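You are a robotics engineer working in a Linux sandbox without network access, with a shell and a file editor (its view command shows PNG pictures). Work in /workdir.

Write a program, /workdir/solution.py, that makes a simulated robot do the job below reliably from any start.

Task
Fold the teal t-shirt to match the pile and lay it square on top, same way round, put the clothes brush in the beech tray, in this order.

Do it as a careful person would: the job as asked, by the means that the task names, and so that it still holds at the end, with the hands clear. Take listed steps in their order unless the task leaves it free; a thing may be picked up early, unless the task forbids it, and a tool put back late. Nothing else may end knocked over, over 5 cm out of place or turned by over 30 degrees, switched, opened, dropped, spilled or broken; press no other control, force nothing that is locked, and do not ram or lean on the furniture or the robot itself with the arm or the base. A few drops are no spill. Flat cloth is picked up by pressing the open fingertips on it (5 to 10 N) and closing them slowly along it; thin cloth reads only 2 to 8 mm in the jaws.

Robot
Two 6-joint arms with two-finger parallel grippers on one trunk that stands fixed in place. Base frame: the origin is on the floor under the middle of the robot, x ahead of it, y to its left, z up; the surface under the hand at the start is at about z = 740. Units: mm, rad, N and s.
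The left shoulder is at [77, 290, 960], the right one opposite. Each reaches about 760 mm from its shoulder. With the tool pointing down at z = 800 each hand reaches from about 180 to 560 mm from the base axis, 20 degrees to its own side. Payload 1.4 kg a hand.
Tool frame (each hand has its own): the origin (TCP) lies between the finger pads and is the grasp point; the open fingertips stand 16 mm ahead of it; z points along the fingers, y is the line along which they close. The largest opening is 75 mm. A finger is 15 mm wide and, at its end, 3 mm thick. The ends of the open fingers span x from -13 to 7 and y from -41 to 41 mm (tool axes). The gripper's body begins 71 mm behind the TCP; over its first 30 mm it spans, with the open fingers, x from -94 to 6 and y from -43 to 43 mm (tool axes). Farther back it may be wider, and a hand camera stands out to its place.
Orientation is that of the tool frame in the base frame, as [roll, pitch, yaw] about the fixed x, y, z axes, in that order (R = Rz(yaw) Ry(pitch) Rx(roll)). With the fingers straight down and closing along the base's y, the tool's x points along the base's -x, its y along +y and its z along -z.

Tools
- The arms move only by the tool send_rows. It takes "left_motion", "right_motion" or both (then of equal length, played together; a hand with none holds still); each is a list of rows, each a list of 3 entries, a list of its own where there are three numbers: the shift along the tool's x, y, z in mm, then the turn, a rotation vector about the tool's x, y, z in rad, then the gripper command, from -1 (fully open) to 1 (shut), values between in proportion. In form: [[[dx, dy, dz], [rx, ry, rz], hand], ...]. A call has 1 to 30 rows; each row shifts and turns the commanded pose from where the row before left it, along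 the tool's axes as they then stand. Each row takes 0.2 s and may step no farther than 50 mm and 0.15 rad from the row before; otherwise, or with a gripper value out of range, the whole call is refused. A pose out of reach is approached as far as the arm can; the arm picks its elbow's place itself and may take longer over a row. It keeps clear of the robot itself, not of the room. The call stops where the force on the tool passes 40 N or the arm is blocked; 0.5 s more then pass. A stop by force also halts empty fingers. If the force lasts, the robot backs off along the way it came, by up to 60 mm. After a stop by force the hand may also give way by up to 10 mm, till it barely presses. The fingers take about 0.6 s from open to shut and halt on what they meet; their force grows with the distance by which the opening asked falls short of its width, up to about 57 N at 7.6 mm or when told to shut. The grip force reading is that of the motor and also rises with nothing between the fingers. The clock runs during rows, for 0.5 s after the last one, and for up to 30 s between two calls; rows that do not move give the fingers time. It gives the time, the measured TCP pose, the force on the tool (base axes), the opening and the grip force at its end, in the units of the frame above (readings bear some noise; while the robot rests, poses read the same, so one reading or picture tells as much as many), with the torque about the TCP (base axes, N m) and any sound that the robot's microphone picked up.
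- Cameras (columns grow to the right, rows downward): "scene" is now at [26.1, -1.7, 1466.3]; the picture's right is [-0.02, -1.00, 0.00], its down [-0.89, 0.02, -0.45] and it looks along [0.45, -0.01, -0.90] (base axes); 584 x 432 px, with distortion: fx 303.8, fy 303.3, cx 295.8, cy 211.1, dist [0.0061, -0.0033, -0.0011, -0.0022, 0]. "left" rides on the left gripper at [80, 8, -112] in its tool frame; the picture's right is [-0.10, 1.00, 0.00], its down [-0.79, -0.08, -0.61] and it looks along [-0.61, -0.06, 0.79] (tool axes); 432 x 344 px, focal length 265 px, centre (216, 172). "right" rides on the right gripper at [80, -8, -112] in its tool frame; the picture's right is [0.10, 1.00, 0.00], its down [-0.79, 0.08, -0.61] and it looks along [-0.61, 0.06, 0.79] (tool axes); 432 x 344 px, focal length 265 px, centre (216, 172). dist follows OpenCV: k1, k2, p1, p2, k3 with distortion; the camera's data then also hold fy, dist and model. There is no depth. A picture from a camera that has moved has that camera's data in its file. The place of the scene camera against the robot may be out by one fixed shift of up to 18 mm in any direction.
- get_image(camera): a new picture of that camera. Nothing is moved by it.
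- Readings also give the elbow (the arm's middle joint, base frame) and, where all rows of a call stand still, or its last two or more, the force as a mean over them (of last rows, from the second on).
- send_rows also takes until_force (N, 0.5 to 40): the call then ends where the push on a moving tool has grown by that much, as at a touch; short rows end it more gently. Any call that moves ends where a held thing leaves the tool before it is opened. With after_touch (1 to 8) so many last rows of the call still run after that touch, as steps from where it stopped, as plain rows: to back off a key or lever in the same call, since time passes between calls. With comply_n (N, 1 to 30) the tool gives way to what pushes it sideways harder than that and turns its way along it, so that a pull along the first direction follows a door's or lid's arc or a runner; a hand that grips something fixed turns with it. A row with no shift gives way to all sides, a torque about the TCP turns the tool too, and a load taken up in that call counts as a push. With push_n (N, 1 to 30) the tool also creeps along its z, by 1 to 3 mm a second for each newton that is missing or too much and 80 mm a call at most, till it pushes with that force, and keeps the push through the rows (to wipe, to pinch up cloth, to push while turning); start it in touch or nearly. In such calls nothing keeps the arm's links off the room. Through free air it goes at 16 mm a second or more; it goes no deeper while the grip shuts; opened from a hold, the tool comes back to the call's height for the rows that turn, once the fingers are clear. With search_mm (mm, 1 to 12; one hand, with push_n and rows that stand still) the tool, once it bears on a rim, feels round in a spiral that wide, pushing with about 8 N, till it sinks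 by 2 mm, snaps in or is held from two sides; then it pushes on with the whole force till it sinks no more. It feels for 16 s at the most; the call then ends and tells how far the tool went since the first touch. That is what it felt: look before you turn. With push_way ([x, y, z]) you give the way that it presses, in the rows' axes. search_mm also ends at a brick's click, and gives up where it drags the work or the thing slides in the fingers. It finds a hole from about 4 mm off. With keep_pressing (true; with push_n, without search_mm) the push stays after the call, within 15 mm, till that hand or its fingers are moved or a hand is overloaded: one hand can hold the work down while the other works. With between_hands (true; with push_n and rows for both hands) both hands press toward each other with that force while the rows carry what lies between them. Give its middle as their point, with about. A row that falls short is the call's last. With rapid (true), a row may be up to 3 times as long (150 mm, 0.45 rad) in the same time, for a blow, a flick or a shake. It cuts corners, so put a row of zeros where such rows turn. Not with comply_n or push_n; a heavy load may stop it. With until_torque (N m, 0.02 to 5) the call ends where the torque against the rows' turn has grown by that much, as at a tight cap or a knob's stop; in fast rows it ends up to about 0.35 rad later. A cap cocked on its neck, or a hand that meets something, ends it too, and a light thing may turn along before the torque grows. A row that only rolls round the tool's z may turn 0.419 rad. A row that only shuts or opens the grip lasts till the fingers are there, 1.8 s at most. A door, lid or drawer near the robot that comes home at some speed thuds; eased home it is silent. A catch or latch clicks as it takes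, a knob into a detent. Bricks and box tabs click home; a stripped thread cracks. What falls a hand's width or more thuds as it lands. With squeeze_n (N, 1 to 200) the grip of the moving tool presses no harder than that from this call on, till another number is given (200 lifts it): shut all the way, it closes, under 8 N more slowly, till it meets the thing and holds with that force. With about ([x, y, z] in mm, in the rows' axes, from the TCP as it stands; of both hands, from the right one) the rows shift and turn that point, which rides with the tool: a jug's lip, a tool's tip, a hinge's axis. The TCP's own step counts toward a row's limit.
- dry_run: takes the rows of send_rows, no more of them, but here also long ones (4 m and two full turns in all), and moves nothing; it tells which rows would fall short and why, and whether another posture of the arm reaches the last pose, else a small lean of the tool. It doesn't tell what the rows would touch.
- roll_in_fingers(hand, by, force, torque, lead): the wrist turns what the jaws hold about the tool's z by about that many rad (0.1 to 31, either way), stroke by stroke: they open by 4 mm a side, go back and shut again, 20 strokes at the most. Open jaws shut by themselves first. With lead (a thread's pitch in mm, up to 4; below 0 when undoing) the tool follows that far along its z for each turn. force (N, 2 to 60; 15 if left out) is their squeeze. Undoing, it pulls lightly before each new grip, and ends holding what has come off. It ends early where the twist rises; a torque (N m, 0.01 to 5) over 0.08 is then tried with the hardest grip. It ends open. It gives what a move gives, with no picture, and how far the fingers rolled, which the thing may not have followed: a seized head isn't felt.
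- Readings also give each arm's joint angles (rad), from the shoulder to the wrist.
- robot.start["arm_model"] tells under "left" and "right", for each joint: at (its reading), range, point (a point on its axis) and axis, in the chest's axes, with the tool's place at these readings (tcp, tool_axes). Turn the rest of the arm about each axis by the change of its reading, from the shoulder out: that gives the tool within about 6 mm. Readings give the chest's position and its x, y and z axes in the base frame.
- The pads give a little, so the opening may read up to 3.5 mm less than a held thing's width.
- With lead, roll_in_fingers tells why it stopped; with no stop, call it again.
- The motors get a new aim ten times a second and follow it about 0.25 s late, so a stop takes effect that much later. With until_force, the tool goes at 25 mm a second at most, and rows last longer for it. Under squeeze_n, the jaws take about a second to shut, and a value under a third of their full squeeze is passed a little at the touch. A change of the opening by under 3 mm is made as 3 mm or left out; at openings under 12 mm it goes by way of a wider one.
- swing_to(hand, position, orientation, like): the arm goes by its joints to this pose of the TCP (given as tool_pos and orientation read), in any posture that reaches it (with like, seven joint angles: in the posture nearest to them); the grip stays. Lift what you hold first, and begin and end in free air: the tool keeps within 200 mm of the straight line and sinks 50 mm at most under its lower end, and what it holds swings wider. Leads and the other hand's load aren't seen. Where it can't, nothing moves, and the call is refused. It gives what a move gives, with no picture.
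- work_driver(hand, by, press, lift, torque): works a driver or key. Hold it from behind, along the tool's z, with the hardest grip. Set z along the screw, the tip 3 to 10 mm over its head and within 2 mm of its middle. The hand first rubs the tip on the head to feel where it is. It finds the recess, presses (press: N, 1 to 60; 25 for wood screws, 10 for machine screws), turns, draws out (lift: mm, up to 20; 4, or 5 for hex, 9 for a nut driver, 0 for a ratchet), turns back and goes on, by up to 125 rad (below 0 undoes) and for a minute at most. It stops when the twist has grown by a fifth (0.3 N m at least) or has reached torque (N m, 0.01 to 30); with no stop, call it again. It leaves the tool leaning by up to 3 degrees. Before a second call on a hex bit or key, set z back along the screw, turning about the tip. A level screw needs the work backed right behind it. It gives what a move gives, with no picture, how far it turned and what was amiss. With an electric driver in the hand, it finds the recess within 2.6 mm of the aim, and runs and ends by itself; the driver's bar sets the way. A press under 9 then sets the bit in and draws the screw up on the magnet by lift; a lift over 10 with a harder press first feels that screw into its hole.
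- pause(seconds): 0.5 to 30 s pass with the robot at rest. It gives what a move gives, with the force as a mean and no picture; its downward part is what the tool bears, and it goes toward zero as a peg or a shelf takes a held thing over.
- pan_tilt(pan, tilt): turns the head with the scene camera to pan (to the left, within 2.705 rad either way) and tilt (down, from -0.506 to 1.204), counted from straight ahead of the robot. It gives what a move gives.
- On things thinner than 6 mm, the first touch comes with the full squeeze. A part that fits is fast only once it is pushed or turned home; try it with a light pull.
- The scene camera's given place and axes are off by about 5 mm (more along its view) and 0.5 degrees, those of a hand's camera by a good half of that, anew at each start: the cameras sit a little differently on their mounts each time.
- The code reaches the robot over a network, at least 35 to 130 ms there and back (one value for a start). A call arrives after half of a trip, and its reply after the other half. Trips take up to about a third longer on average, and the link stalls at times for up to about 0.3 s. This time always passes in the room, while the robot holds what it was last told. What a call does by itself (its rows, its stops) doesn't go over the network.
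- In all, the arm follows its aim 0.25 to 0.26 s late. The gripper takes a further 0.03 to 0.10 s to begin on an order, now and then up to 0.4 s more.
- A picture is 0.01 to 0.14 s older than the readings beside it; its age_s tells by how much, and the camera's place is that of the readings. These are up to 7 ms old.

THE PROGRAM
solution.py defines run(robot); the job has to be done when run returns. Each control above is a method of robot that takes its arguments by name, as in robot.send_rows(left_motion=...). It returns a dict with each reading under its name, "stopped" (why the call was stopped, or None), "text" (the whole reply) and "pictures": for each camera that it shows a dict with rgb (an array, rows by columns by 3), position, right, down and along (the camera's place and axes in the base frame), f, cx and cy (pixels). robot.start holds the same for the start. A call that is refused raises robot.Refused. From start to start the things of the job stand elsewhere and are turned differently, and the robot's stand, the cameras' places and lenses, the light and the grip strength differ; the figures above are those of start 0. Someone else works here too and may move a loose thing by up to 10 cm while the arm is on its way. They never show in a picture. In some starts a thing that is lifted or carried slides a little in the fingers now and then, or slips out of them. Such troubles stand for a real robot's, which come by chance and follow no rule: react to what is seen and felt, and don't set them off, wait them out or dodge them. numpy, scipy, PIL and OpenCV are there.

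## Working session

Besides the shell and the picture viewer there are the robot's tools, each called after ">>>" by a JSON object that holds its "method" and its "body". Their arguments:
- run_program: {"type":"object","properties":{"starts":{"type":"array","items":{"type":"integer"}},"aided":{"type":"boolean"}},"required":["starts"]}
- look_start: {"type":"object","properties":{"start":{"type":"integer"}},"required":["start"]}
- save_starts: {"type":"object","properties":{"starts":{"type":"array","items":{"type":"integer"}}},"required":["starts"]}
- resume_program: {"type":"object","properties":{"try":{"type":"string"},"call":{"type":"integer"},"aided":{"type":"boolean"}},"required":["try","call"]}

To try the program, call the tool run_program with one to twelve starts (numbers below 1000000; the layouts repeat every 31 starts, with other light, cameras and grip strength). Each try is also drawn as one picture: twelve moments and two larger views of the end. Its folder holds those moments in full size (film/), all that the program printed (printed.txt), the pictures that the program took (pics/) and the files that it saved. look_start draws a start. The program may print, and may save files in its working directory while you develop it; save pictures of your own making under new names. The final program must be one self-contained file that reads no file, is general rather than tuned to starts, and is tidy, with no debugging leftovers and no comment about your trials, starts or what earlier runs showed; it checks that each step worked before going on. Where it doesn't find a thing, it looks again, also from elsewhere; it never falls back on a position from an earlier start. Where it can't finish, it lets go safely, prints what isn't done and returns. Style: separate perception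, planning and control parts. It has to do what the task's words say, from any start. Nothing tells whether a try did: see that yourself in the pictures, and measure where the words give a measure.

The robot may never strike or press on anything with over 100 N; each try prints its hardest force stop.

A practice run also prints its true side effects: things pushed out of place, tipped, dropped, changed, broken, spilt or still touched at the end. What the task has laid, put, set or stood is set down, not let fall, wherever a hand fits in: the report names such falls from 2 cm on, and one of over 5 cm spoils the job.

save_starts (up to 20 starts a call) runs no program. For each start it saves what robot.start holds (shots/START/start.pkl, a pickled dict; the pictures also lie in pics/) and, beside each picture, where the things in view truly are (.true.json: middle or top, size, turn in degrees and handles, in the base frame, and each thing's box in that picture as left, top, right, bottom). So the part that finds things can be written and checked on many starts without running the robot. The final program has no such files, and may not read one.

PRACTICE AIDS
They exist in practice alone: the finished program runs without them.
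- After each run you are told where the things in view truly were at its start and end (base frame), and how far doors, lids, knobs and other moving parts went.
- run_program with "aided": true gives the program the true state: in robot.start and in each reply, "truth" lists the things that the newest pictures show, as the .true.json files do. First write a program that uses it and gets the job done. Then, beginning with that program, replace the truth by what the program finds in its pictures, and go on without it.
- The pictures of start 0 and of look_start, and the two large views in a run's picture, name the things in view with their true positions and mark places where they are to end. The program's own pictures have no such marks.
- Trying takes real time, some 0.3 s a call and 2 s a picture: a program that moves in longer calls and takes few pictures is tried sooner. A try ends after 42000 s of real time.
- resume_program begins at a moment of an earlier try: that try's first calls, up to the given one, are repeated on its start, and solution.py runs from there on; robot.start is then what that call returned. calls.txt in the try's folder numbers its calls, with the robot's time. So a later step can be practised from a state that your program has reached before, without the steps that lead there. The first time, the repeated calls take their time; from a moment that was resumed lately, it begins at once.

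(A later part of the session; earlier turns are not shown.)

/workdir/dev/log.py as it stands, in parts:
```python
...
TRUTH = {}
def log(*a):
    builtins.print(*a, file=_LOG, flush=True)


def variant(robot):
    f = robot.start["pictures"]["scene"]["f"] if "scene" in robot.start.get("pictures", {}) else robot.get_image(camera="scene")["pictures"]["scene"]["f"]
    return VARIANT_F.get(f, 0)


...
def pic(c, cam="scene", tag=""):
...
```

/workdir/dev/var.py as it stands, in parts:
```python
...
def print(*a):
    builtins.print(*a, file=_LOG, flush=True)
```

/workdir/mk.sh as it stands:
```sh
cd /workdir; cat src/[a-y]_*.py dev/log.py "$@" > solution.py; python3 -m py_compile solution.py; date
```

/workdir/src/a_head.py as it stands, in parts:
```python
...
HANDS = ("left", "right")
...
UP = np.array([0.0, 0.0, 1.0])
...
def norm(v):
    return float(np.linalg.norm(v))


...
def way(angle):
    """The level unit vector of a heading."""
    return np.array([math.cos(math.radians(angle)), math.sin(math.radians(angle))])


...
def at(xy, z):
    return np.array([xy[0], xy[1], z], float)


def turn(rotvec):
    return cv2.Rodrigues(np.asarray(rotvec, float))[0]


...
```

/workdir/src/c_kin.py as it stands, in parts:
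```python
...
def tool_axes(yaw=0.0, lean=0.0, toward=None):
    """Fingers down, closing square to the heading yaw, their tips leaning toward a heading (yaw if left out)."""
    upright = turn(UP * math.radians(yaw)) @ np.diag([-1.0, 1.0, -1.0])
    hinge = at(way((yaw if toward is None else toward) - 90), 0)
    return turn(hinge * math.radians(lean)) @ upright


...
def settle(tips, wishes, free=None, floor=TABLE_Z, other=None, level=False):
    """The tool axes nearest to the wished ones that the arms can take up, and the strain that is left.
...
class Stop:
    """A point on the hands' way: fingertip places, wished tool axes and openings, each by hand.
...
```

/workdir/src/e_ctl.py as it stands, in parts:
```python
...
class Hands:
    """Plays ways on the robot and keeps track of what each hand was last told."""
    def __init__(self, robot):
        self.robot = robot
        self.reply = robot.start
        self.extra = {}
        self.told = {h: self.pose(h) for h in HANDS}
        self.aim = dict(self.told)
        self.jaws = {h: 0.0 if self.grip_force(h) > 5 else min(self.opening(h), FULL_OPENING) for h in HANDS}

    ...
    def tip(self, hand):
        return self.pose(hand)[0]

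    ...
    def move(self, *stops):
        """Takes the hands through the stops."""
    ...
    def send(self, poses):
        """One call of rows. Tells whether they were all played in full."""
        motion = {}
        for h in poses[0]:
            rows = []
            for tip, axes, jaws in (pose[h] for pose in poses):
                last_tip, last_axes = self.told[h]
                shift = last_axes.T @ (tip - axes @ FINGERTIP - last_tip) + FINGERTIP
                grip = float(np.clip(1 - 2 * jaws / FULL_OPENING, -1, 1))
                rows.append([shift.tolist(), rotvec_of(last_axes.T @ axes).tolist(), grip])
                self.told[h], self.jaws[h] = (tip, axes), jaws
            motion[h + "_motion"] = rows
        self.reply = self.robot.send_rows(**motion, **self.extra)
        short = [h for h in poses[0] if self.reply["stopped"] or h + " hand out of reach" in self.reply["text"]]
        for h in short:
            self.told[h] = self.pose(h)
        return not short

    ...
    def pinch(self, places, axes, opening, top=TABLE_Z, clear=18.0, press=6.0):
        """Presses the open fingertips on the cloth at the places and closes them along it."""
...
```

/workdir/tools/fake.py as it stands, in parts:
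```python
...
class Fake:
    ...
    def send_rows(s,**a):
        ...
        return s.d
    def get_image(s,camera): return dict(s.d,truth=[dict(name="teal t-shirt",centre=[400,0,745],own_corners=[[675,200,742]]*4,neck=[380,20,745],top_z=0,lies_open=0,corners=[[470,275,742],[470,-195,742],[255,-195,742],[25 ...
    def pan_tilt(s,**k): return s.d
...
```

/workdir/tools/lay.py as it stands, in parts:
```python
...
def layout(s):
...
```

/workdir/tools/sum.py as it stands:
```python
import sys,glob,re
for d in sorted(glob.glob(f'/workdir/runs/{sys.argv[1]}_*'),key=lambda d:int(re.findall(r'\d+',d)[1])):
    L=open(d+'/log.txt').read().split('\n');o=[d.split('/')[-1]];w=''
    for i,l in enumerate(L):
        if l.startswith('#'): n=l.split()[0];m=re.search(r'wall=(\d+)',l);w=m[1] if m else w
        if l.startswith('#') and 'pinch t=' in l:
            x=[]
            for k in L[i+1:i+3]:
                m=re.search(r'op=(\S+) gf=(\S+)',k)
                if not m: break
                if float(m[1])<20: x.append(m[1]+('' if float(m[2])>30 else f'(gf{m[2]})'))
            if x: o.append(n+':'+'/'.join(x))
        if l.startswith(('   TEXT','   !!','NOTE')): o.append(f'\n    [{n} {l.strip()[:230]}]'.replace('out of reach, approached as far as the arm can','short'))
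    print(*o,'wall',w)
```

>>> {"method": "run_program", "body": {"starts": [0,31,62,93,124,155], "aided": true}}

```text
start 0: the program ran to its end; ended at 90 s after 25 calls; force stops 0; side effects: none; picture: runs/013_start0/film.png
truly, at the start (base frame, mm): teal t-shirt middle [384.0, 37.0, 747.0], its own corners (two of the hem, then the upper outer ends) [[220.0, 198.0, 742.0], [202.0, -86.0, 742.0], [418.0, -202.0, 743.0], [496.0, 262.0, 743.0]], the middle of its top edge [573.0, 9.0, 746.0], 67% lying open; clothes brush middle [303.0, 333.0, 756.0], turned 114.0 degrees; tee tray top [519.0, -367.0, 745.0], turned -95.0 degrees; folded teal t-shirt middle [306.0, -395.0, 771.0], turned -91.0 degrees; folded teal t-shirt middle [303.0, -392.0, 750.0], turned -93.0 degrees
truly, at the end (base frame, mm): teal t-shirt middle [311.0, -388.0, 787.0], its own corners (two of the hem, then the upper outer ends) [[415.0, -269.0, 755.0], [379.0, -482.0, 800.0], [397.0, -482.0, 786.0], [410.0, -305.0, 785.0]], the middle of its top edge [433.0, -401.0, 774.0], 35% lying open; clothes brush middle [271.0, 521.0, 756.0], turned 114.0 degrees; tee tray top [519.0, -367.0, 745.0], turned -95.0 degrees; folded teal t-shirt middle [306.0, -395.0, 771.0], turned -91.0 degrees; wheel knob middle [420.0, 530.0, 749.0], turned -90.0 degrees; folded teal t-shirt middle [303.0, -392.0, 750.0], turned -93.0 degrees; yellow slider middle [422.0, 602.0, 757.0], turned -102.0 degrees; red slider middle [422.0, 685.0, 757.0], turned -82.0 degrees; beech tray middle [519.0, -367.0, 752.0], turned -95.0 degrees; blue slider middle [422.0, 768.0, 757.0], turned -85.0 degrees; treat wheel middle [520.0, 730.0, 749.0], turned -90.0 degrees

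start 31: the program ran to its end; ended at 86 s after 25 calls; force stops 1, the hardest at 49 N; side effects: none; picture: runs/013_start31/film.png
truly, at the start (base frame, mm): teal t-shirt middle [384.0, 37.0, 747.0], its own corners (two of the hem, then the upper outer ends) [[220.0, 198.0, 742.0], [202.0, -86.0, 742.0], [418.0, -202.0, 743.0], [496.0, 262.0, 743.0]], the middle of its top edge [573.0, 9.0, 746.0], 67% lying open; clothes brush middle [303.0, 333.0, 756.0], turned 114.0 degrees; tee tray top [519.0, -367.0, 745.0], turned -95.0 degrees; folded teal t-shirt middle [306.0, -395.0, 771.0], turned -91.0 degrees; folded teal t-shirt middle [303.0, -392.0, 750.0], turned -93.0 degrees; beech tray middle [519.0, -367.0, 752.0], turned -95.0 degrees
truly, at the end (base frame, mm): teal t-shirt middle [309.0, -391.0, 792.0], its own corners (two of the hem, then the upper outer ends) [[422.0, -303.0, 782.0], [390.0, -478.0, 785.0], [406.0, -446.0, 782.0], [397.0, -344.0, 786.0]], the middle of its top edge [429.0, -382.0, 778.0], 33% lying open; clothes brush middle [272.0, 520.0, 756.0], turned 110.0 degrees; tee tray top [519.0, -367.0, 745.0], turned -95.0 degrees; folded teal t-shirt middle [305.0, -395.0, 771.0], turned -91.0 degrees; wheel knob middle [420.0, 530.0, 749.0], turned -90.0 degrees; folded teal t-shirt middle [303.0, -392.0, 750.0], turned -93.0 degrees; yellow slider middle [422.0, 602.0, 757.0], turned -102.0 degrees; red slider middle [422.0, 685.0, 757.0], turned -82.0 degrees; beech tray middle [519.0, -367.0, 752.0], turned -95.0 degrees; blue slider middle [422.0, 768.0, 757.0], turned -85.0 degrees; treat wheel middle [520.0, 730.0, 749.0], turned -90.0 degrees

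start 62: the program ran to its end; ended at 92 s after 26 calls; force stops 0; side effects: none; picture: runs/013_start62/film.png
truly, at the start (base frame, mm): teal t-shirt middle [384.0, 37.0, 747.0], its own corners (two of the hem, then the upper outer ends) [[220.0, 198.0, 742.0], [202.0, -86.0, 742.0], [418.0, -202.0, 743.0], [496.0, 262.0, 743.0]], the middle of its top edge [573.0, 9.0, 746.0], 67% lying open; clothes brush middle [303.0, 333.0, 756.0], turned 114.0 degrees; tee tray top [519.0, -367.0, 745.0], turned -95.0 degrees; folded teal t-shirt middle [306.0, -395.0, 771.0], turned -91.0 degrees; folded teal t-shirt middle [303.0, -392.0, 750.0], turned -93.0 degrees; beech tray middle [519.0, -367.0, 752.0], turned -95.0 degrees; wheel knob middle [420.0, 530.0, 749.0], turned -90.0 degrees
truly, at the end (base frame, mm): teal t-shirt middle [322.0, -402.0, 786.0], its own corners (two of the hem, then the upper outer ends) [[380.0, -285.0, 750.0], [391.0, -486.0, 787.0], [325.0, -520.0, 741.0], [413.0, -286.0, 756.0]], the middle of its top edge [438.0, -463.0, 765.0], 36% lying open; clothes brush middle [276.0, 520.0, 756.0], turned 111.0 degrees; tee tray top [519.0, -367.0, 745.0], turned -95.0 degrees; folded teal t-shirt middle [306.0, -395.0, 771.0], turned -91.0 degrees; wheel knob middle [420.0, 530.0, 749.0], turned -90.0 degrees; folded teal t-shirt middle [303.0, -392.0, 750.0], turned -93.0 degrees; yellow slider middle [422.0, 602.0, 757.0], turned -102.0 degrees; red slider middle [422.0, 685.0, 757.0], turned -82.0 degrees; beech tray middle [519.0, -367.0, 752.0], turned -95.0 degrees; blue slider middle [422.0, 768.0, 757.0], turned -85.0 degrees; treat wheel middle [520.0, 730.0, 749.0], turned -90.0 degrees

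start 93: the program ran to its end; ended at 88 s after 26 calls; force stops 0; side effects: none; picture: runs/013_start93/film.png
truly, at the start (base frame, mm): teal t-shirt middle [384.0, 37.0, 747.0], its own corners (two of the hem, then the upper outer ends) [[220.0, 198.0, 742.0], [202.0, -86.0, 742.0], [418.0, -202.0, 743.0], [496.0, 262.0, 743.0]], the middle of its top edge [573.0, 9.0, 746.0], 67% lying open; clothes brush middle [303.0, 333.0, 756.0], turned 114.0 degrees; tee tray top [519.0, -367.0, 745.0], turned -95.0 degrees; folded teal t-shirt middle [306.0, -395.0, 771.0], turned -91.0 degrees; folded teal t-shirt middle [303.0, -392.0, 750.0], turned -93.0 degrees; beech tray middle [519.0, -367.0, 752.0], turned -95.0 degrees
truly, at the end (base frame, mm): teal t-shirt middle [291.0, -401.0, 792.0], its own corners (two of the hem, then the upper outer ends) [[411.0, -332.0, 790.0], [363.0, -487.0, 793.0], [370.0, -501.0, 775.0], [379.0, -347.0, 798.0]], the middle of its top edge [414.0, -410.0, 783.0], 33% lying open; clothes brush middle [270.0, 521.0, 756.0], turned 114.0 degrees; tee tray top [519.0, -367.0, 745.0], turned -95.0 degrees; wheel knob middle [420.0, 530.0, 749.0], turned -90.0 degrees; yellow slider middle [422.0, 602.0, 757.0], turned -102.0 degrees; folded teal t-shirt middle [303.0, -392.0, 750.0], turned -93.0 degrees; red slider middle [422.0, 685.0, 757.0], turned -82.0 degrees; blue slider middle [422.0, 768.0, 757.0], turned -85.0 degrees; beech tray middle [519.0, -367.0, 752.0], turned -95.0 degrees; treat wheel middle [520.0, 730.0, 749.0], turned -90.0 degrees

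start 124: the program ran to its end; ended at 92 s after 26 calls; force stops 0; side effects: none; picture: runs/013_start124/film.png
truly, at the start (base frame, mm): teal t-shirt middle [384.0, 37.0, 747.0], its own corners (two of the hem, then the upper outer ends) [[220.0, 198.0, 742.0], [202.0, -86.0, 742.0], [418.0, -202.0, 743.0], [496.0, 262.0, 743.0]], the middle of its top edge [573.0, 9.0, 746.0], 67% lying open; clothes brush middle [303.0, 333.0, 756.0], turned 114.0 degrees; tee tray top [519.0, -367.0, 745.0], turned -95.0 degrees; folded teal t-shirt middle [306.0, -395.0, 771.0], turned -91.0 degrees; folded teal t-shirt middle [303.0, -392.0, 750.0], turned -93.0 degrees; beech tray middle [519.0, -367.0, 752.0], turned -95.0 degrees; wheel knob middle [420.0, 530.0, 749.0], turned -90.0 degrees
truly, at the end (base frame, mm): teal t-shirt middle [304.0, -405.0, 789.0], its own corners (two of the hem, then the upper outer ends) [[381.0, -286.0, 742.0], [370.0, -471.0, 788.0], [376.0, -450.0, 784.0], [424.0, -315.0, 778.0]], the middle of its top edge [428.0, -478.0, 768.0], 37% lying open; clothes brush middle [262.0, 395.0, 756.0], turned 124.0 degrees; tee tray top [519.0, -367.0, 745.0], turned -95.0 degrees; wheel knob middle [420.0, 530.0, 749.0], turned -90.0 degrees; folded teal t-shirt middle [306.0, -395.0, 771.0], turned -91.0 degrees; yellow slider middle [422.0, 602.0, 757.0], turned -102.0 degrees; folded teal t-shirt middle [303.0, -392.0, 750.0], turned -93.0 degrees; red slider middle [422.0, 685.0, 757.0], turned -82.0 degrees; beech tray middle [519.0, -367.0, 752.0], turned -95.0 degrees; blue slider middle [422.0, 768.0, 757.0], turned -85.0 degrees; treat wheel middle [520.0, 730.0, 749.0], turned -90.0 degrees

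start 155: the program ran to its end; ended at 89 s after 26 calls; force stops 1, the hardest at 57 N; side effects: none; picture: runs/013_start155/film.png
truly, at the start (base frame, mm): teal t-shirt middle [384.0, 37.0, 747.0], its own corners (two of the hem, then the upper outer ends) [[220.0, 198.0, 742.0], [202.0, -86.0, 742.0], [418.0, -202.0, 743.0], [496.0, 262.0, 743.0]], the middle of its top edge [573.0, 9.0, 746.0], 67% lying open; clothes brush middle [303.0, 333.0, 756.0], turned 114.0 degrees; tee tray top [519.0, -367.0, 745.0], turned -95.0 degrees; folded teal t-shirt middle [306.0, -395.0, 771.0], turned -91.0 degrees; folded teal t-shirt middle [303.0, -392.0, 750.0], turned -93.0 degrees; beech tray middle [519.0, -367.0, 752.0], turned -95.0 degrees
truly, at the end (base frame, mm): teal t-shirt middle [306.0, -394.0, 785.0], its own corners (two of the hem, then the upper outer ends) [[383.0, -248.0, 742.0], [378.0, -484.0, 794.0], [374.0, -500.0, 790.0], [402.0, -300.0, 793.0]], the middle of its top edge [432.0, -438.0, 767.0], 38% lying open; clothes brush middle [273.0, 518.0, 756.0], turned 112.0 degrees; tee tray top [519.0, -367.0, 745.0], turned -95.0 degrees; folded teal t-shirt middle [306.0, -395.0, 771.0], turned -91.0 degrees; wheel knob middle [420.0, 530.0, 749.0], turned -90.0 degrees; folded teal t-shirt middle [303.0, -392.0, 750.0], turned -93.0 degrees; yellow slider middle [422.0, 602.0, 757.0], turned -102.0 degrees; red slider middle [422.0, 685.0, 757.0], turned -82.0 degrees; beech tray middle [519.0, -367.0, 752.0], turned -95.0 degrees; blue slider middle [422.0, 768.0, 757.0], turned -85.0 degrees; treat wheel middle [520.0, 730.0, 749.0], turned -90.0 degrees
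```

```bash
cd /workdir; python3 tools/sum.py 013; python3 tools/raw.py 013 strip:200,560,-170,390 pulled:180,650,-480,250,780 hang:250,750,-750,-200,800 end:150,500,-570,-220,800
```

```text
013_start0 #5:4.8(gf8) #8:2.7 #17:2.7/2.7 
    [#24 TEXT ['the right forearm leant on something, up to 89 N', 'stops so far: 1', 'stopped in row 21 (right hand): the arm was blocked; the commanded pose is now the measured one']] wall 951
013_start31 #5:3.2 #8:3.0 
    [#16 !! strain 0.04 {'left': [299.0, 102.0, 743.0], 'right': [481.0, 102.0, 743.0]}] 
    [#16 !! strain 0.04 {'left': [299.0, 102.0, 744.0], 'right': [481.0, 102.0, 744.0]}] #17:2.7/3.0 
    [#24 TEXT ['the right forearm leant on something, up to 20 N', 'stops so far: 1, the hardest at 49 N', 'stopped in row 21 (right hand): the force on the tool passed its limit at 49 N (the readings are from after the stop); the commande] wall 916
013_start62 #5:4.6(gf6) #8:2.9 
    [#16 !! strain 0.04 {'left': [298.0, 104.0, 747.0], 'right': [479.0, 103.0, 747.0]}] 
    [#16 !! strain 0.04 {'left': [298.0, 104.0, 743.0], 'right': [479.0, 103.0, 743.0]}] 
    [#16 !! strain 0.03 {'left': [298.0, 104.0, 744.0], 'right': [479.0, 103.0, 744.0]}] 
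    [#16 !! strain 0.04 {'left': [298.0, 104.0, 747.0], 'right': [479.0, 103.0, 747.0]}] #17:1.7/4.3(gf8) 
    [#25 TEXT ['the right forearm leant on something, up to 32 N', 'stops so far: 1', 'stopped in row 21 (right hand): the arm was blocked; the commanded pose is now the measured one']] wall 966
013_start93 #5:3.2 #8:2.5 
    [#16 !! strain 0.04 {'left': [301.0, 105.0, 747.0], 'right': [488.0, 103.0, 747.0]}] 
    [#16 !! strain 0.04 {'left': [301.0, 105.0, 743.0], 'right': [488.0, 103.0, 743.0]}] 
    [#16 !! strain 0.03 {'left': [301.0, 105.0, 744.0], 'right': [488.0, 103.0, 744.0]}] 
    [#16 !! strain 0.04 {'left': [301.0, 105.0, 747.0], 'right': [488.0, 103.0, 747.0]}] 
    [#17 TEXT ['right hand short: row 9 (row 9: the arm would meet the other arm; short by 5.0 mm and 0.017 rad)']] 
    [#18 TEXT ['right hand short: row 1 (row 1: the arm would meet the other arm; short by 11.0 mm and 0.035 rad)']] 
    [#25 TEXT ['the right forearm leant on something, up to 50 N', 'hardest press of base, trunk or arm so far: 46 N', 'stops so far: 1', 'stopped in row 21 (right hand): the arm was blocked (forearm on something outside); the commanded po] wall 979
013_start124 #5:4.5(gf9) #8:2.8 
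    [#16 !! strain 0.04 {'left': [298.0, 98.0, 748.0], 'right': [485.0, 97.0, 748.0]}] 
    [#16 !! strain 0.04 {'left': [298.0, 98.0, 747.0], 'right': [485.0, 97.0, 747.0]}] 
    [#16 !! strain 0.03 {'left': [298.0, 98.0, 743.0], 'right': [485.0, 97.0, 743.0]}] 
    [#16 !! strain 0.03 {'left': [298.0, 98.0, 744.0], 'right': [485.0, 97.0, 744.0]}] 
    [#16 !! strain 0.04 {'left': [298.0, 98.0, 747.0], 'right': [485.0, 97.0, 747.0]}] 
    [#17 TEXT ['right hand short: row 10 (row 10: the arm would meet the other arm; short by 3.0 mm and 0.0 rad)']] 
    [#18 TEXT ['right hand short: row 1 (row 1: the arm would meet the other arm; short by 9.0 mm and 0.017 rad)']] 
    [#25 TEXT ['the right forearm leant on something, up to 33 N', 'stops so far: 1', 'stopped in row 21 (right hand): the arm was blocked; the commanded pose is now the measured one']] wall 968
013_start155 #5:3.3 #8:2.7 #17:3.0/3.9 
    [#17 !! strain 0.05 {'left': [304.0, 100.0, 765.0], 'right': [477.0, 100.0, 765.0]}] 
    [#25 TEXT ['the right forearm leant on something, up to 24 N', 'stops so far: 1, the hardest at 57 N', 'stopped in row 21 (right hand): the force on the tool passed its limit at 57 N (the readings are from after the stop); the commande] wall 958
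```

View /workdir/v/a.png

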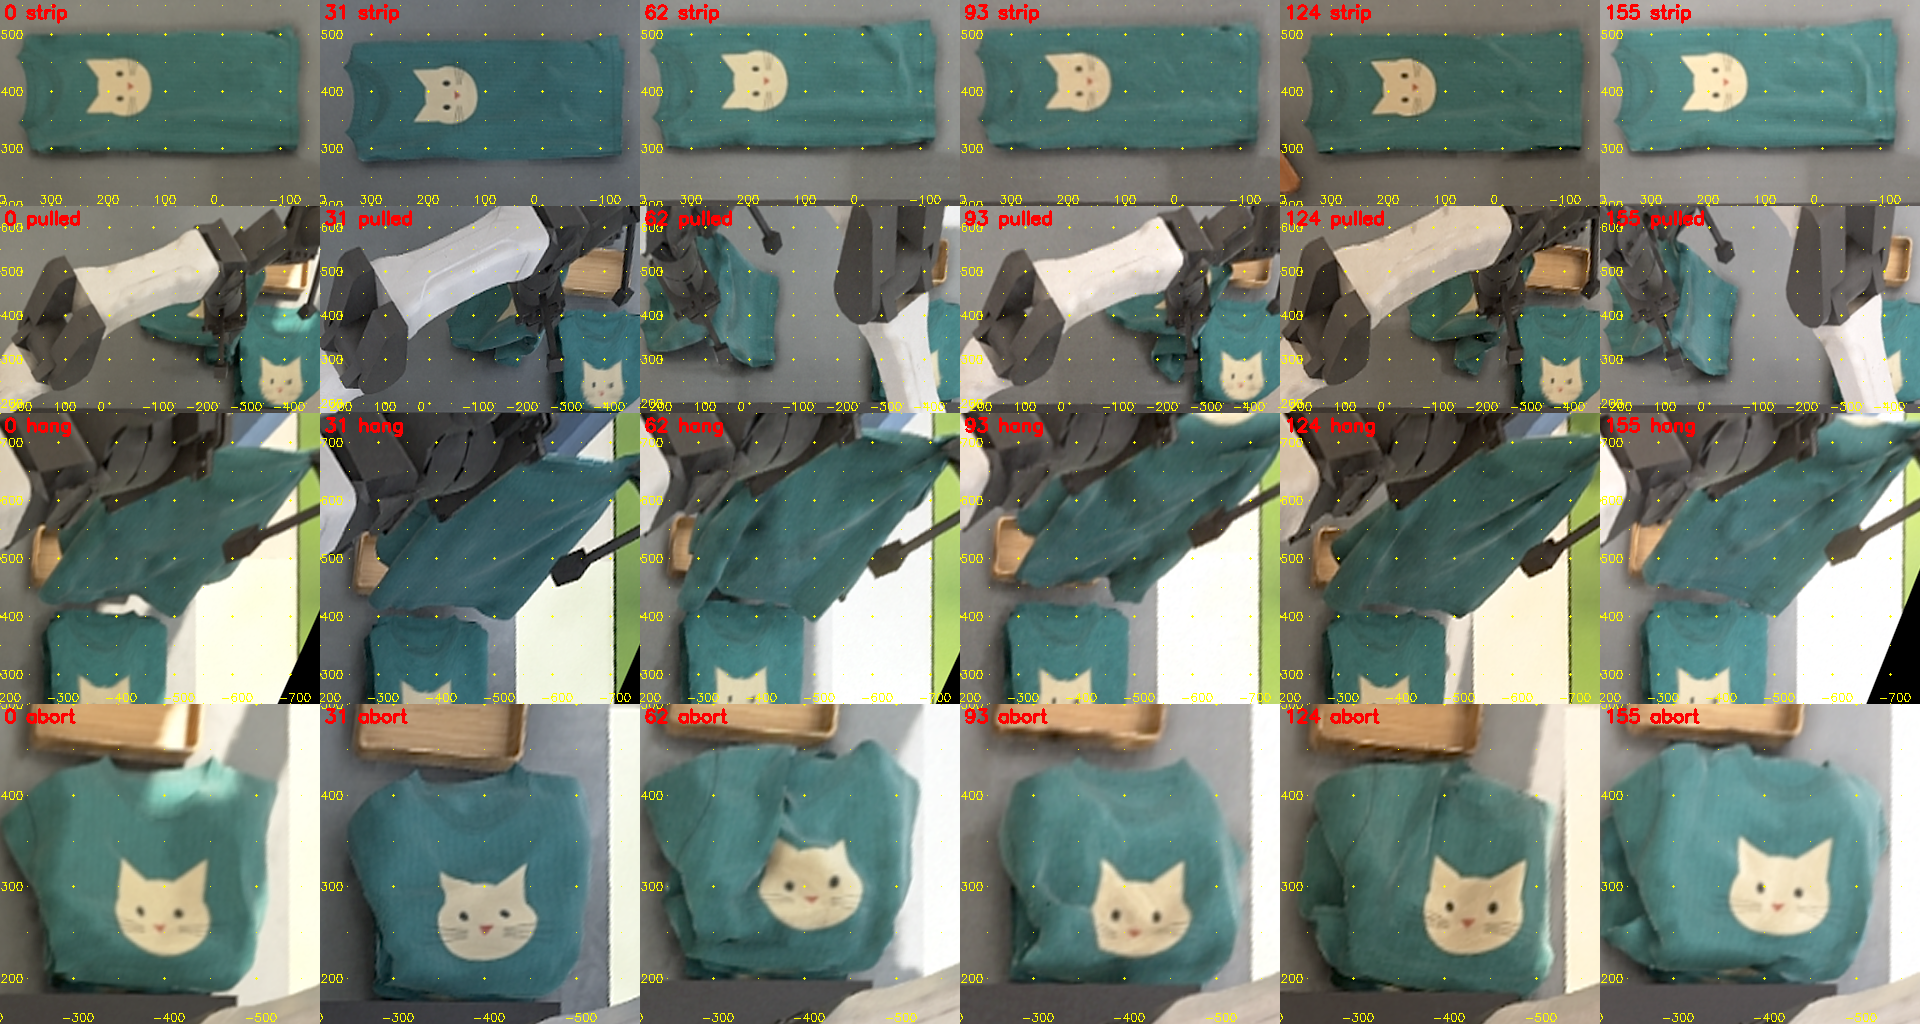

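View /workdir/runs/013_start31/film.png

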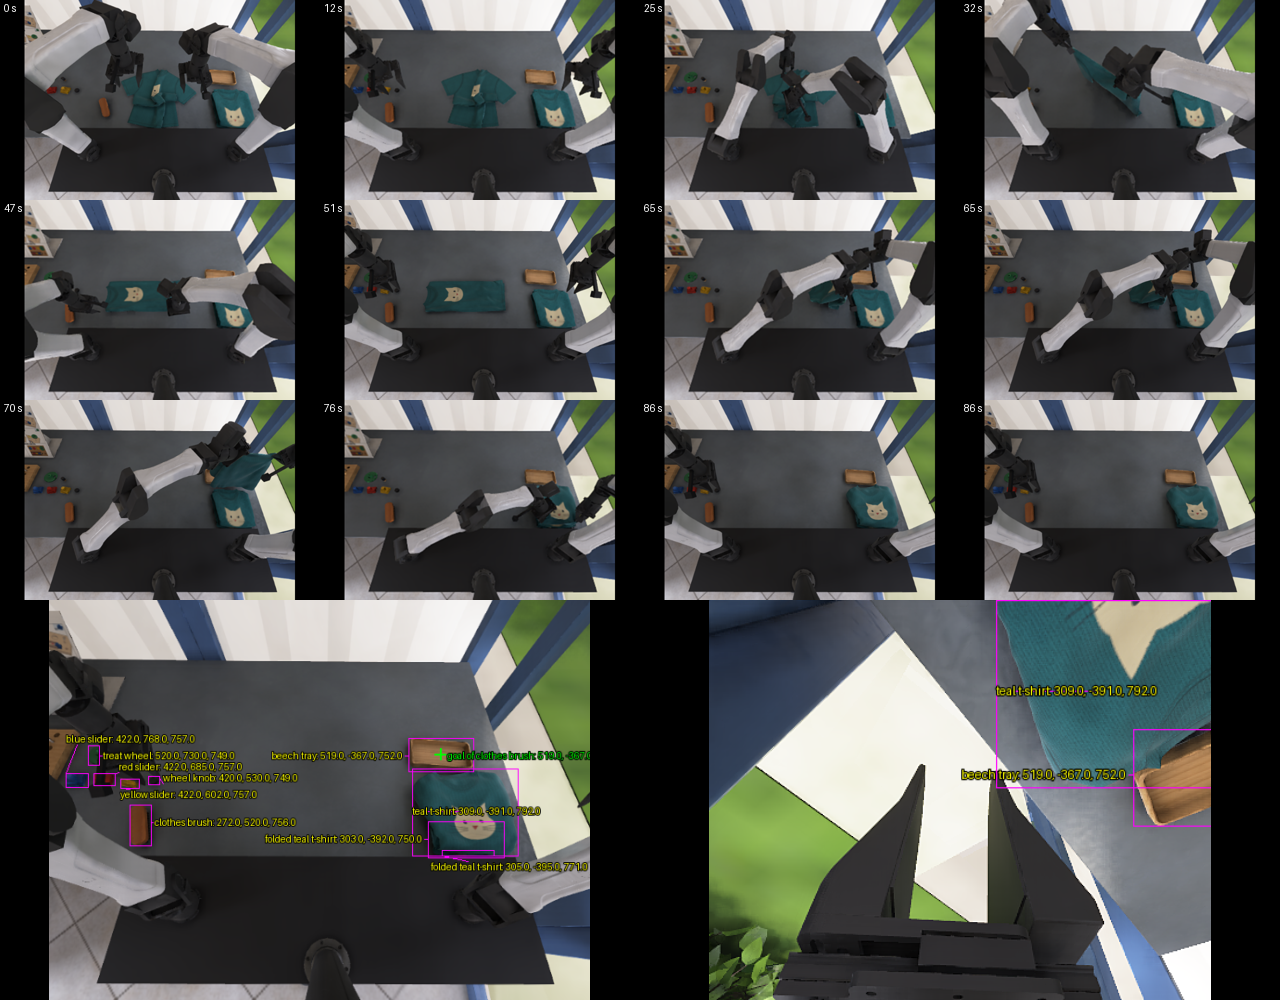

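```bash
cd /workdir; ls runs/013_start31/film; grep -A1 "pic scene" runs/013_start{0,31}/log.txt | cut -c1-260
```

```text
00_0s.png
01_12s.png
02_25s.png
03_32s.png
04_47s.png
05_51s.png
06_65s.png
07_65s.png
08_70s.png
09_76s.png
10_86s.png
11_86s.png
runs/013_start0/log.txt:#15 pic scene strip
runs/013_start0/log.txt-   truth c [387, 124, 747] own [[352, -130, 742], [455, -130, 742], [318, 242, 741], [431, 258, 745]] neck [395, 342, 742] top 765.0 open 0.55 cor [[290, -128], [509, -116], [487, 338], [288, 328]]
--
runs/013_start0/log.txt:#19 pic scene pulled
runs/013_start0/log.txt-   truth c [417, -233, 765] own [[356, -286, 742], [447, -326, 741], [380, -161, 741], [492, -186, 745]] neck [490, -96, 742] top 821.0 open 0.28 cor [[480, -332], [572, -131], [385, -69], [292, -286]]
--
runs/013_start0/log.txt:#21 pic scene hang
runs/013_start0/log.txt-   truth c [441, -391, 918] own [[445, -288, 798], [419, -469, 801], [428, -475, 819], [450, -305, 825]] neck [436, -383, 804] top 1048.0 open 0.13 cor [[449, -548], [507, -280], [414, -264], [384, -489]]
--
runs/013_start0/log.txt:#25 pic scene abort
runs/013_start0/log.txt-   truth c [311, -388, 787] own [[415, -269, 755], [379, -482, 800], [397, -482, 786], [410, -305, 785]] neck [433, -401, 774] top 813.0 open 0.35 cor [[406, -528], [393, -235], [208, -276], [183, -470]]
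--
runs/013_start31/log.txt:#15 pic scene strip
runs/013_start31/log.txt-   truth c [385, 123, 746] own [[350, -132, 743], [438, -131, 742], [321, 243, 741], [431, 259, 745]] neck [389, 340, 742] top 764.0 open 0.54 cor [[289, -128], [498, -123], [482, 339], [282, 327]]
--
runs/013_start31/log.txt:#19 pic scene pulled
runs/013_start31/log.txt-   truth c [411, -185, 787] own [[365, -210, 742], [441, -222, 741], [373, -142, 742], [470, -157, 748]] neck [460, -64, 742] top 886.0 open 0.24 cor [[471, -271], [547, -91], [354, -43], [290, -202]]
--
runs/013_start31/log.txt:#21 pic scene hang
runs/013_start31/log.txt-   truth c [444, -391, 922] own [[430, -299, 800], [425, -476, 804], [435, -443, 824], [441, -339, 831]] neck [460, -371, 811] top 1052.0 open 0.13 cor [[467, -544], [525, -278], [415, -274], [389, -504]]
--
runs/013_start31/log.txt:#25 pic scene abort
runs/013_start31/log.txt-   truth c [309, -391, 792] own [[422, -303, 782], [390, -478, 785], [406, -446, 782], [397, -344, 786]] neck [429, -382, 778] top 815.0 open 0.33 cor [[405, -531], [410, -273], [198, -287], [192, -475]]
```

```bash
cd /workdir
cat tools/lay.py; python3 - <<'EOF'
import sys;sys.path.insert(0,'/workdir/tools')
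from lay import *
import numpy as np
L=layout(0);print({k:list(v.keys()) for k,v in L.items()} if isinstance(L,dict) else type(L))
EOF
```

```text
import json,numpy as np
def layout(s):
    T={}
    for c in ['scene','left','right']:
        for t in json.load(open(f'/workdir/shots/{s}/pics/000_{c}.true.json'))['things']:
            n=t['name']
            if n.startswith('folded') and t['centre'][2]<760: n='low'
            if n=='tee tray': n='beech tray';t=dict(t,centre=t['top'])
            T.setdefault(n,t)
    return T
{'teal t-shirt': ['name', 'centre', 'corners', 'top_z', 'own_corners', 'lies_open', 'neck', 'box'], 'clothes brush': ['name', 'centre', 'size', 'yaw', 'tilt', 'foot_top_z', 'box'], 'beech tray': ['name', 'top', 'size', 'yaw', 'centre'], 'folded teal t-shirt': ['name', 'centre', 'size', 'yaw', 'tilt', 'foot_top_z', 'box'], 'low': ['name', 'centre', 'size', 'yaw', 'tilt', 'foot_top_z', 'box']}
```

```bash
cd /workdir && cat > tools/plan_all.py <<'EOF'
import sys;sys.path.insert(0,'/workdir/tools')
from lay import *
import numpy as np
for s in range(20):
    L=layout(s);p=np.array(L['folded teal t-shirt']['centre'][:2]);t=L.get('beech tray');sh=L['teal t-shirt'];b=L.get('clothes brush')
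    print(s,'pile',p.astype(int),int(L['folded teal t-shirt']['yaw']+90),'tray-p',(np.array(t['centre'][:2])-p).astype(int) if t else None,int(t['yaw']+90) if t else None,'shirt-p',(np.array(sh['centre'][:2])-p).astype(int),'brush',np.array(b['centre'][:2]).astype(int) if b else None, b and int(b['yaw']))
EOF
python3 tools/plan_all.py
```

```text
0 pile [ 306 -395] -1 tray-p [213  28] -5 shirt-p [ 78 432] brush [303 333] 114
1 pile [ 311 -351] 5 tray-p [264 -30] 12 shirt-p [127 407] brush [266 273] -1
2 pile [ 313 -376] 3 tray-p [211   0] 2 shirt-p [109 442] brush [289 319] -147
3 pile [ 411 -357] 1 tray-p [339  60] -15 shirt-p [ 86 414] brush [392 383] 70
4 pile [ 359 -341] 0 tray-p None None shirt-p [ 91 437] brush [423 406] -74
5 pile [ 361 -311] 1 tray-p [256  96] -20 shirt-p [ 73 398] brush [455 420] 103
6 pile [ 310 -354] -2 tray-p [309  68] -30 shirt-p [143 403] brush [281 395] 95
7 pile [ 307 -304] 1 tray-p [243 101] -10 shirt-p [118 384] brush [424 396] 6
8 pile [ 357 -292] -1 tray-p None None shirt-p [142 397] brush [487 446] -88
9 pile [ 312 -393] 6 tray-p [297  97] 1 shirt-p [ 72 380] brush [549 315] 99
10 pile [ 312 -294] 2 tray-p [219 122] -10 shirt-p [ 68 455] brush [310 463] -21
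11 pile [ 411 -302] -1 tray-p [253  18] -12 shirt-p [105 398] brush [431 441] -138
12 pile [ 361 -416] 1 tray-p [264 120] 14 shirt-p [ 73 453] brush [429 329] 33
13 pile [ 361 -343] 3 tray-p [290  33] -20 shirt-p [ 68 395] brush [400 425] -41
14 pile [ 361 -311] 1 tray-p None None shirt-p [ 92 390] brush [371 373] -37
15 pile [ 301 -420] 2 tray-p [316 108] 37 shirt-p [ 69 400] brush [351 287] 56
16 pile [ 357 -476] 3 tray-p None None shirt-p [152 423] brush [460 302] -80
17 pile [ 356 -302] 2 tray-p [245 -44] -10 shirt-p [112 388] brush [445 414] 134
18 pile [ 305 -397] 1 tray-p [305  12] -5 shirt-p [ 79 384] brush [454 258] 87
19 pile [ 362 -475] -1 tray-p [261 114] 28 shirt-p [102 406] brush [366 276] -103
```

```bash
cd /workdir && python3 - <<'EOF'
s=open('src/e_ctl.py').read()
s=s.replace("self.robot.send_rows(**motion, **self.extra)","self.robot.send_rows(squeeze_n=self.squeeze, **motion)").replace("        self.extra = {}\n","        self.squeeze = 50.0\n")
open('src/e_ctl.py','w').write(s)
s=open('tools/fake.py').read()
s=s.replace("corners=[[470,275,742],[470,-195,742],[255,-195,742],[255,275,742]]","corners=getattr(S,'FAKE',[[470,275,742],[470,-195,742],[255,-195,742],[255,275,742]])")
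open('tools/fake.py','w').write(s)
EOF
cat > dev/e9.py <<'EOF'


def park(c):
    up = {h: np.array([max(c.aim[h][0][0], 270), c.aim[h][0][1], max(c.aim[h][0][2], 870)]) for h in HANDS}
    c.move(Stop(up, pace=45), Stop(dict(left=at((320, 400), 930), right=at((320, -380), 930)), dict(left=tool_axes(20), right=tool_axes(-15)), pace=48))


def bar(mid, th, L, z):
    e = way(th) * L / 2
    return {"left": at(np.array(mid) + e, z), "right": at(np.array(mid) - e, z)}


def level(hand, xy, yaw, lean=0):
    return settle({hand: at(xy, 742)}, {hand: tool_axes(yaw, lean)}, at(way(yaw + 90), 0), level=True)[0]


def japan(c, hem, th, zrev=925, L=432, back=165, taper=0):
    p = np.array([222., 119])
    c.pinch({"right": p}, level("right", p, 5), 38)
    c.move(Stop({"right": at((240, 115), 775)}, pace=15), Stop({"right": at((265, 95), 790)}, {"right": tool_axes(15, 35, 80)}))
    p = np.array([559., 92])
    c.pinch({"left": p}, level("left", p, 0), 38)
    mid, d = hem + way(th) * L / 2, way(th - 90)
    A = lambda l, r: dict(left=l, right=r)
    K = lambda s, z, a, **k: Stop(bar(mid + s * d, th, L, z), A(tool_axes(th - 5, a, th - 90), tool_axes(th + 5, a, th - 90)), free=at(way(th), 0), **k)
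    c.move(Stop({"left": at(p, 800)}, pace=20),
           Stop(bar((425, 90), 15, 360, 840), A(tool_axes(15, 15, 0), tool_axes(25, 30, 60))),
           Stop(bar((420, 110), 42, 405, 940), A(tool_axes(40, 20, 0), tool_axes(45, 20, 30))),
           Stop(bar((np.array([420, 110]) + mid + 65 * d) / 2, (42 + th) / 2 + 4, L - 4, 1060), A(tool_axes(th / 2 + 20, 35, 0), tool_axes(th / 2 + 35, 30, 0))),
           K(back - 100, 1140, 45), K(back - 160, 1150, 45, pace=15))
    sr = back + 15 + 1011 - zrev
    c.move(K(back - 135, 1110, 42, pace=15), K(back + 15, 1011, 35, pace=22), K(sr, zrev, 35, pace=22))
    c.move(K(sr / 2, (zrev + 755) / 2 + 15, 30, pace=20), K(25, 772, 20, pace=20), K(0, 752, 20, pace=10))
    c.move(K(-3, 758, 20, opening=30, rows=3), K(-25, 778, 15, pace=10), K(-20, 830, 5))
    park(c)
    global FAKE
    FAKE = [at(hem + a * way(th) + b * d, 742) for a in (-18, 445) for b in (0, 210)]
    pic(c, tag="strip")


def onto(c, th, H=180, pile=(306, -395), inset=14, opening=46, uf=215, press=7, taut=2, extra=0, over=8, zs=825, pull=400):
    Q = np.array(TRUTH["teal t-shirt"]["corners"])[:, :2]
    u, d = way(th), way(th - 90)
    X, Y = np.sort(Q @ d), np.sort(Q @ u)
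    y = Y[:2].mean() + uf
    P = dict(left=(X[0] + 3 + inset) * d + y * u, right=(X[2:].mean() - inset) * d + y * u)
    log("strip", P)
    R0, bad = settle({k: at(P[k], 745) for k in P}, dict(left=tool_axes(th - 90, 10), right=tool_axes(th - 75, 10)), at(u, 0), level=True)
    c.pinch(P, R0, opening, top=744, clear=26, press=press)
    a, b = c.tip("left")[:2], c.tip("right")[:2]
    L = norm(a - b) + taut
    pile = np.array(pile)
    goal = pile + [-107, L / 2]
    D = norm(goal - a)
    log("NOTE pull", D.__round__(), "L", round(L))

    def K(left, z, phi, lean=15, L=L, **k):
        Z = turn(UP * math.radians(phi - th))
        return Stop(dict(left=at(left, z), right=at(left + L * way(phi - 90), z)), {h: Z @ R0[h] for h in HANDS}, free=at(way(phi - 90), 0), **k)

    e = goal + [extra, 0]
    W = lambda s: a + (e - a) * s / D
    c.move(K(W(8), 765, th, pace=10), K(W(60), 740 + 0.6 * H, th, pace=25), K(W(130), 740 + 0.9 * H, th), K(W(215), 740 + H, th), K(W(300), 740 + 0.9 * H, th - 4),
           K(W(360), 740 + 0.65 * H, th - 10), K(W(D), zs, th - 22, pace=20))
    pic(c, tag="pulled")
    c.move(*[K(e, zs, phi, pace=15, floor=781) for phi in np.linspace(th - 22, -over, 4)[1:]])
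    pic(c, tag="swept")
    c.move(K(goal, 800, 0, pace=10, floor=781))
    c.move(K(goal + [-2, 0], 803, 0, opening=32, rows=3, floor=781), K(goal + [-8, 15], 835, 0, L=L + 30, pace=10), K(goal + [40, 30], 885, 0, L=L + 60))
    c.move(Stop(dict(left=at((320, 400), 930), right=at((640, -440), 1000)), dict(left=tool_axes(20), right=tool_axes(-15, 60)), pace=48))
    pic(c, tag="end")


def run(robot):
    v = variant(robot)
    log("variant", v)
    c = Hands(robot)
    try:
        park(c)
        B = lambda xy, z, o=None, **k: Stop({"left": at(xy, z)}, {"left": tool_axes(24)}, o, **k)
        c.move(B((303, 333), 820, 75), B((303, 333), 752, pace=15))
        c.move(B((303, 333), 752, 0), B((303, 333), 800, pace=15), B((270, 520), 800), B((270, 520), 752, pace=12), B((270, 520), 752, 75), B((270, 520), 850), B((320, 400), 930))
        th = 72
        corner = np.array([306 - 122, -395 + 95])
        japan(c, corner + way(th) * 225, th)
        onto(c, th, H=[150, 180, 205][v % 3], extra=[0, 40][v // 3])
    except Trouble:
        pic(c, tag="abort")
EOF
sh mk.sh dev/e9.py; python3 tools/fake.py 0 | grep -E "!!|Error|end|NOTE|strip"
```

```text
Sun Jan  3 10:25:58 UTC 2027
#14 pic scene strip
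strip {'left': array([330.5731324 ,  96.09256097]), 'right': array([500.81224882,  40.77851898])}
   !! PLATE call 16 left 9 [316. 107. 730.]
NOTE pull 425 L 185
   !! PLATE call 19 left 14 [ 199. -302.  825.]
#24 pic scene end
```

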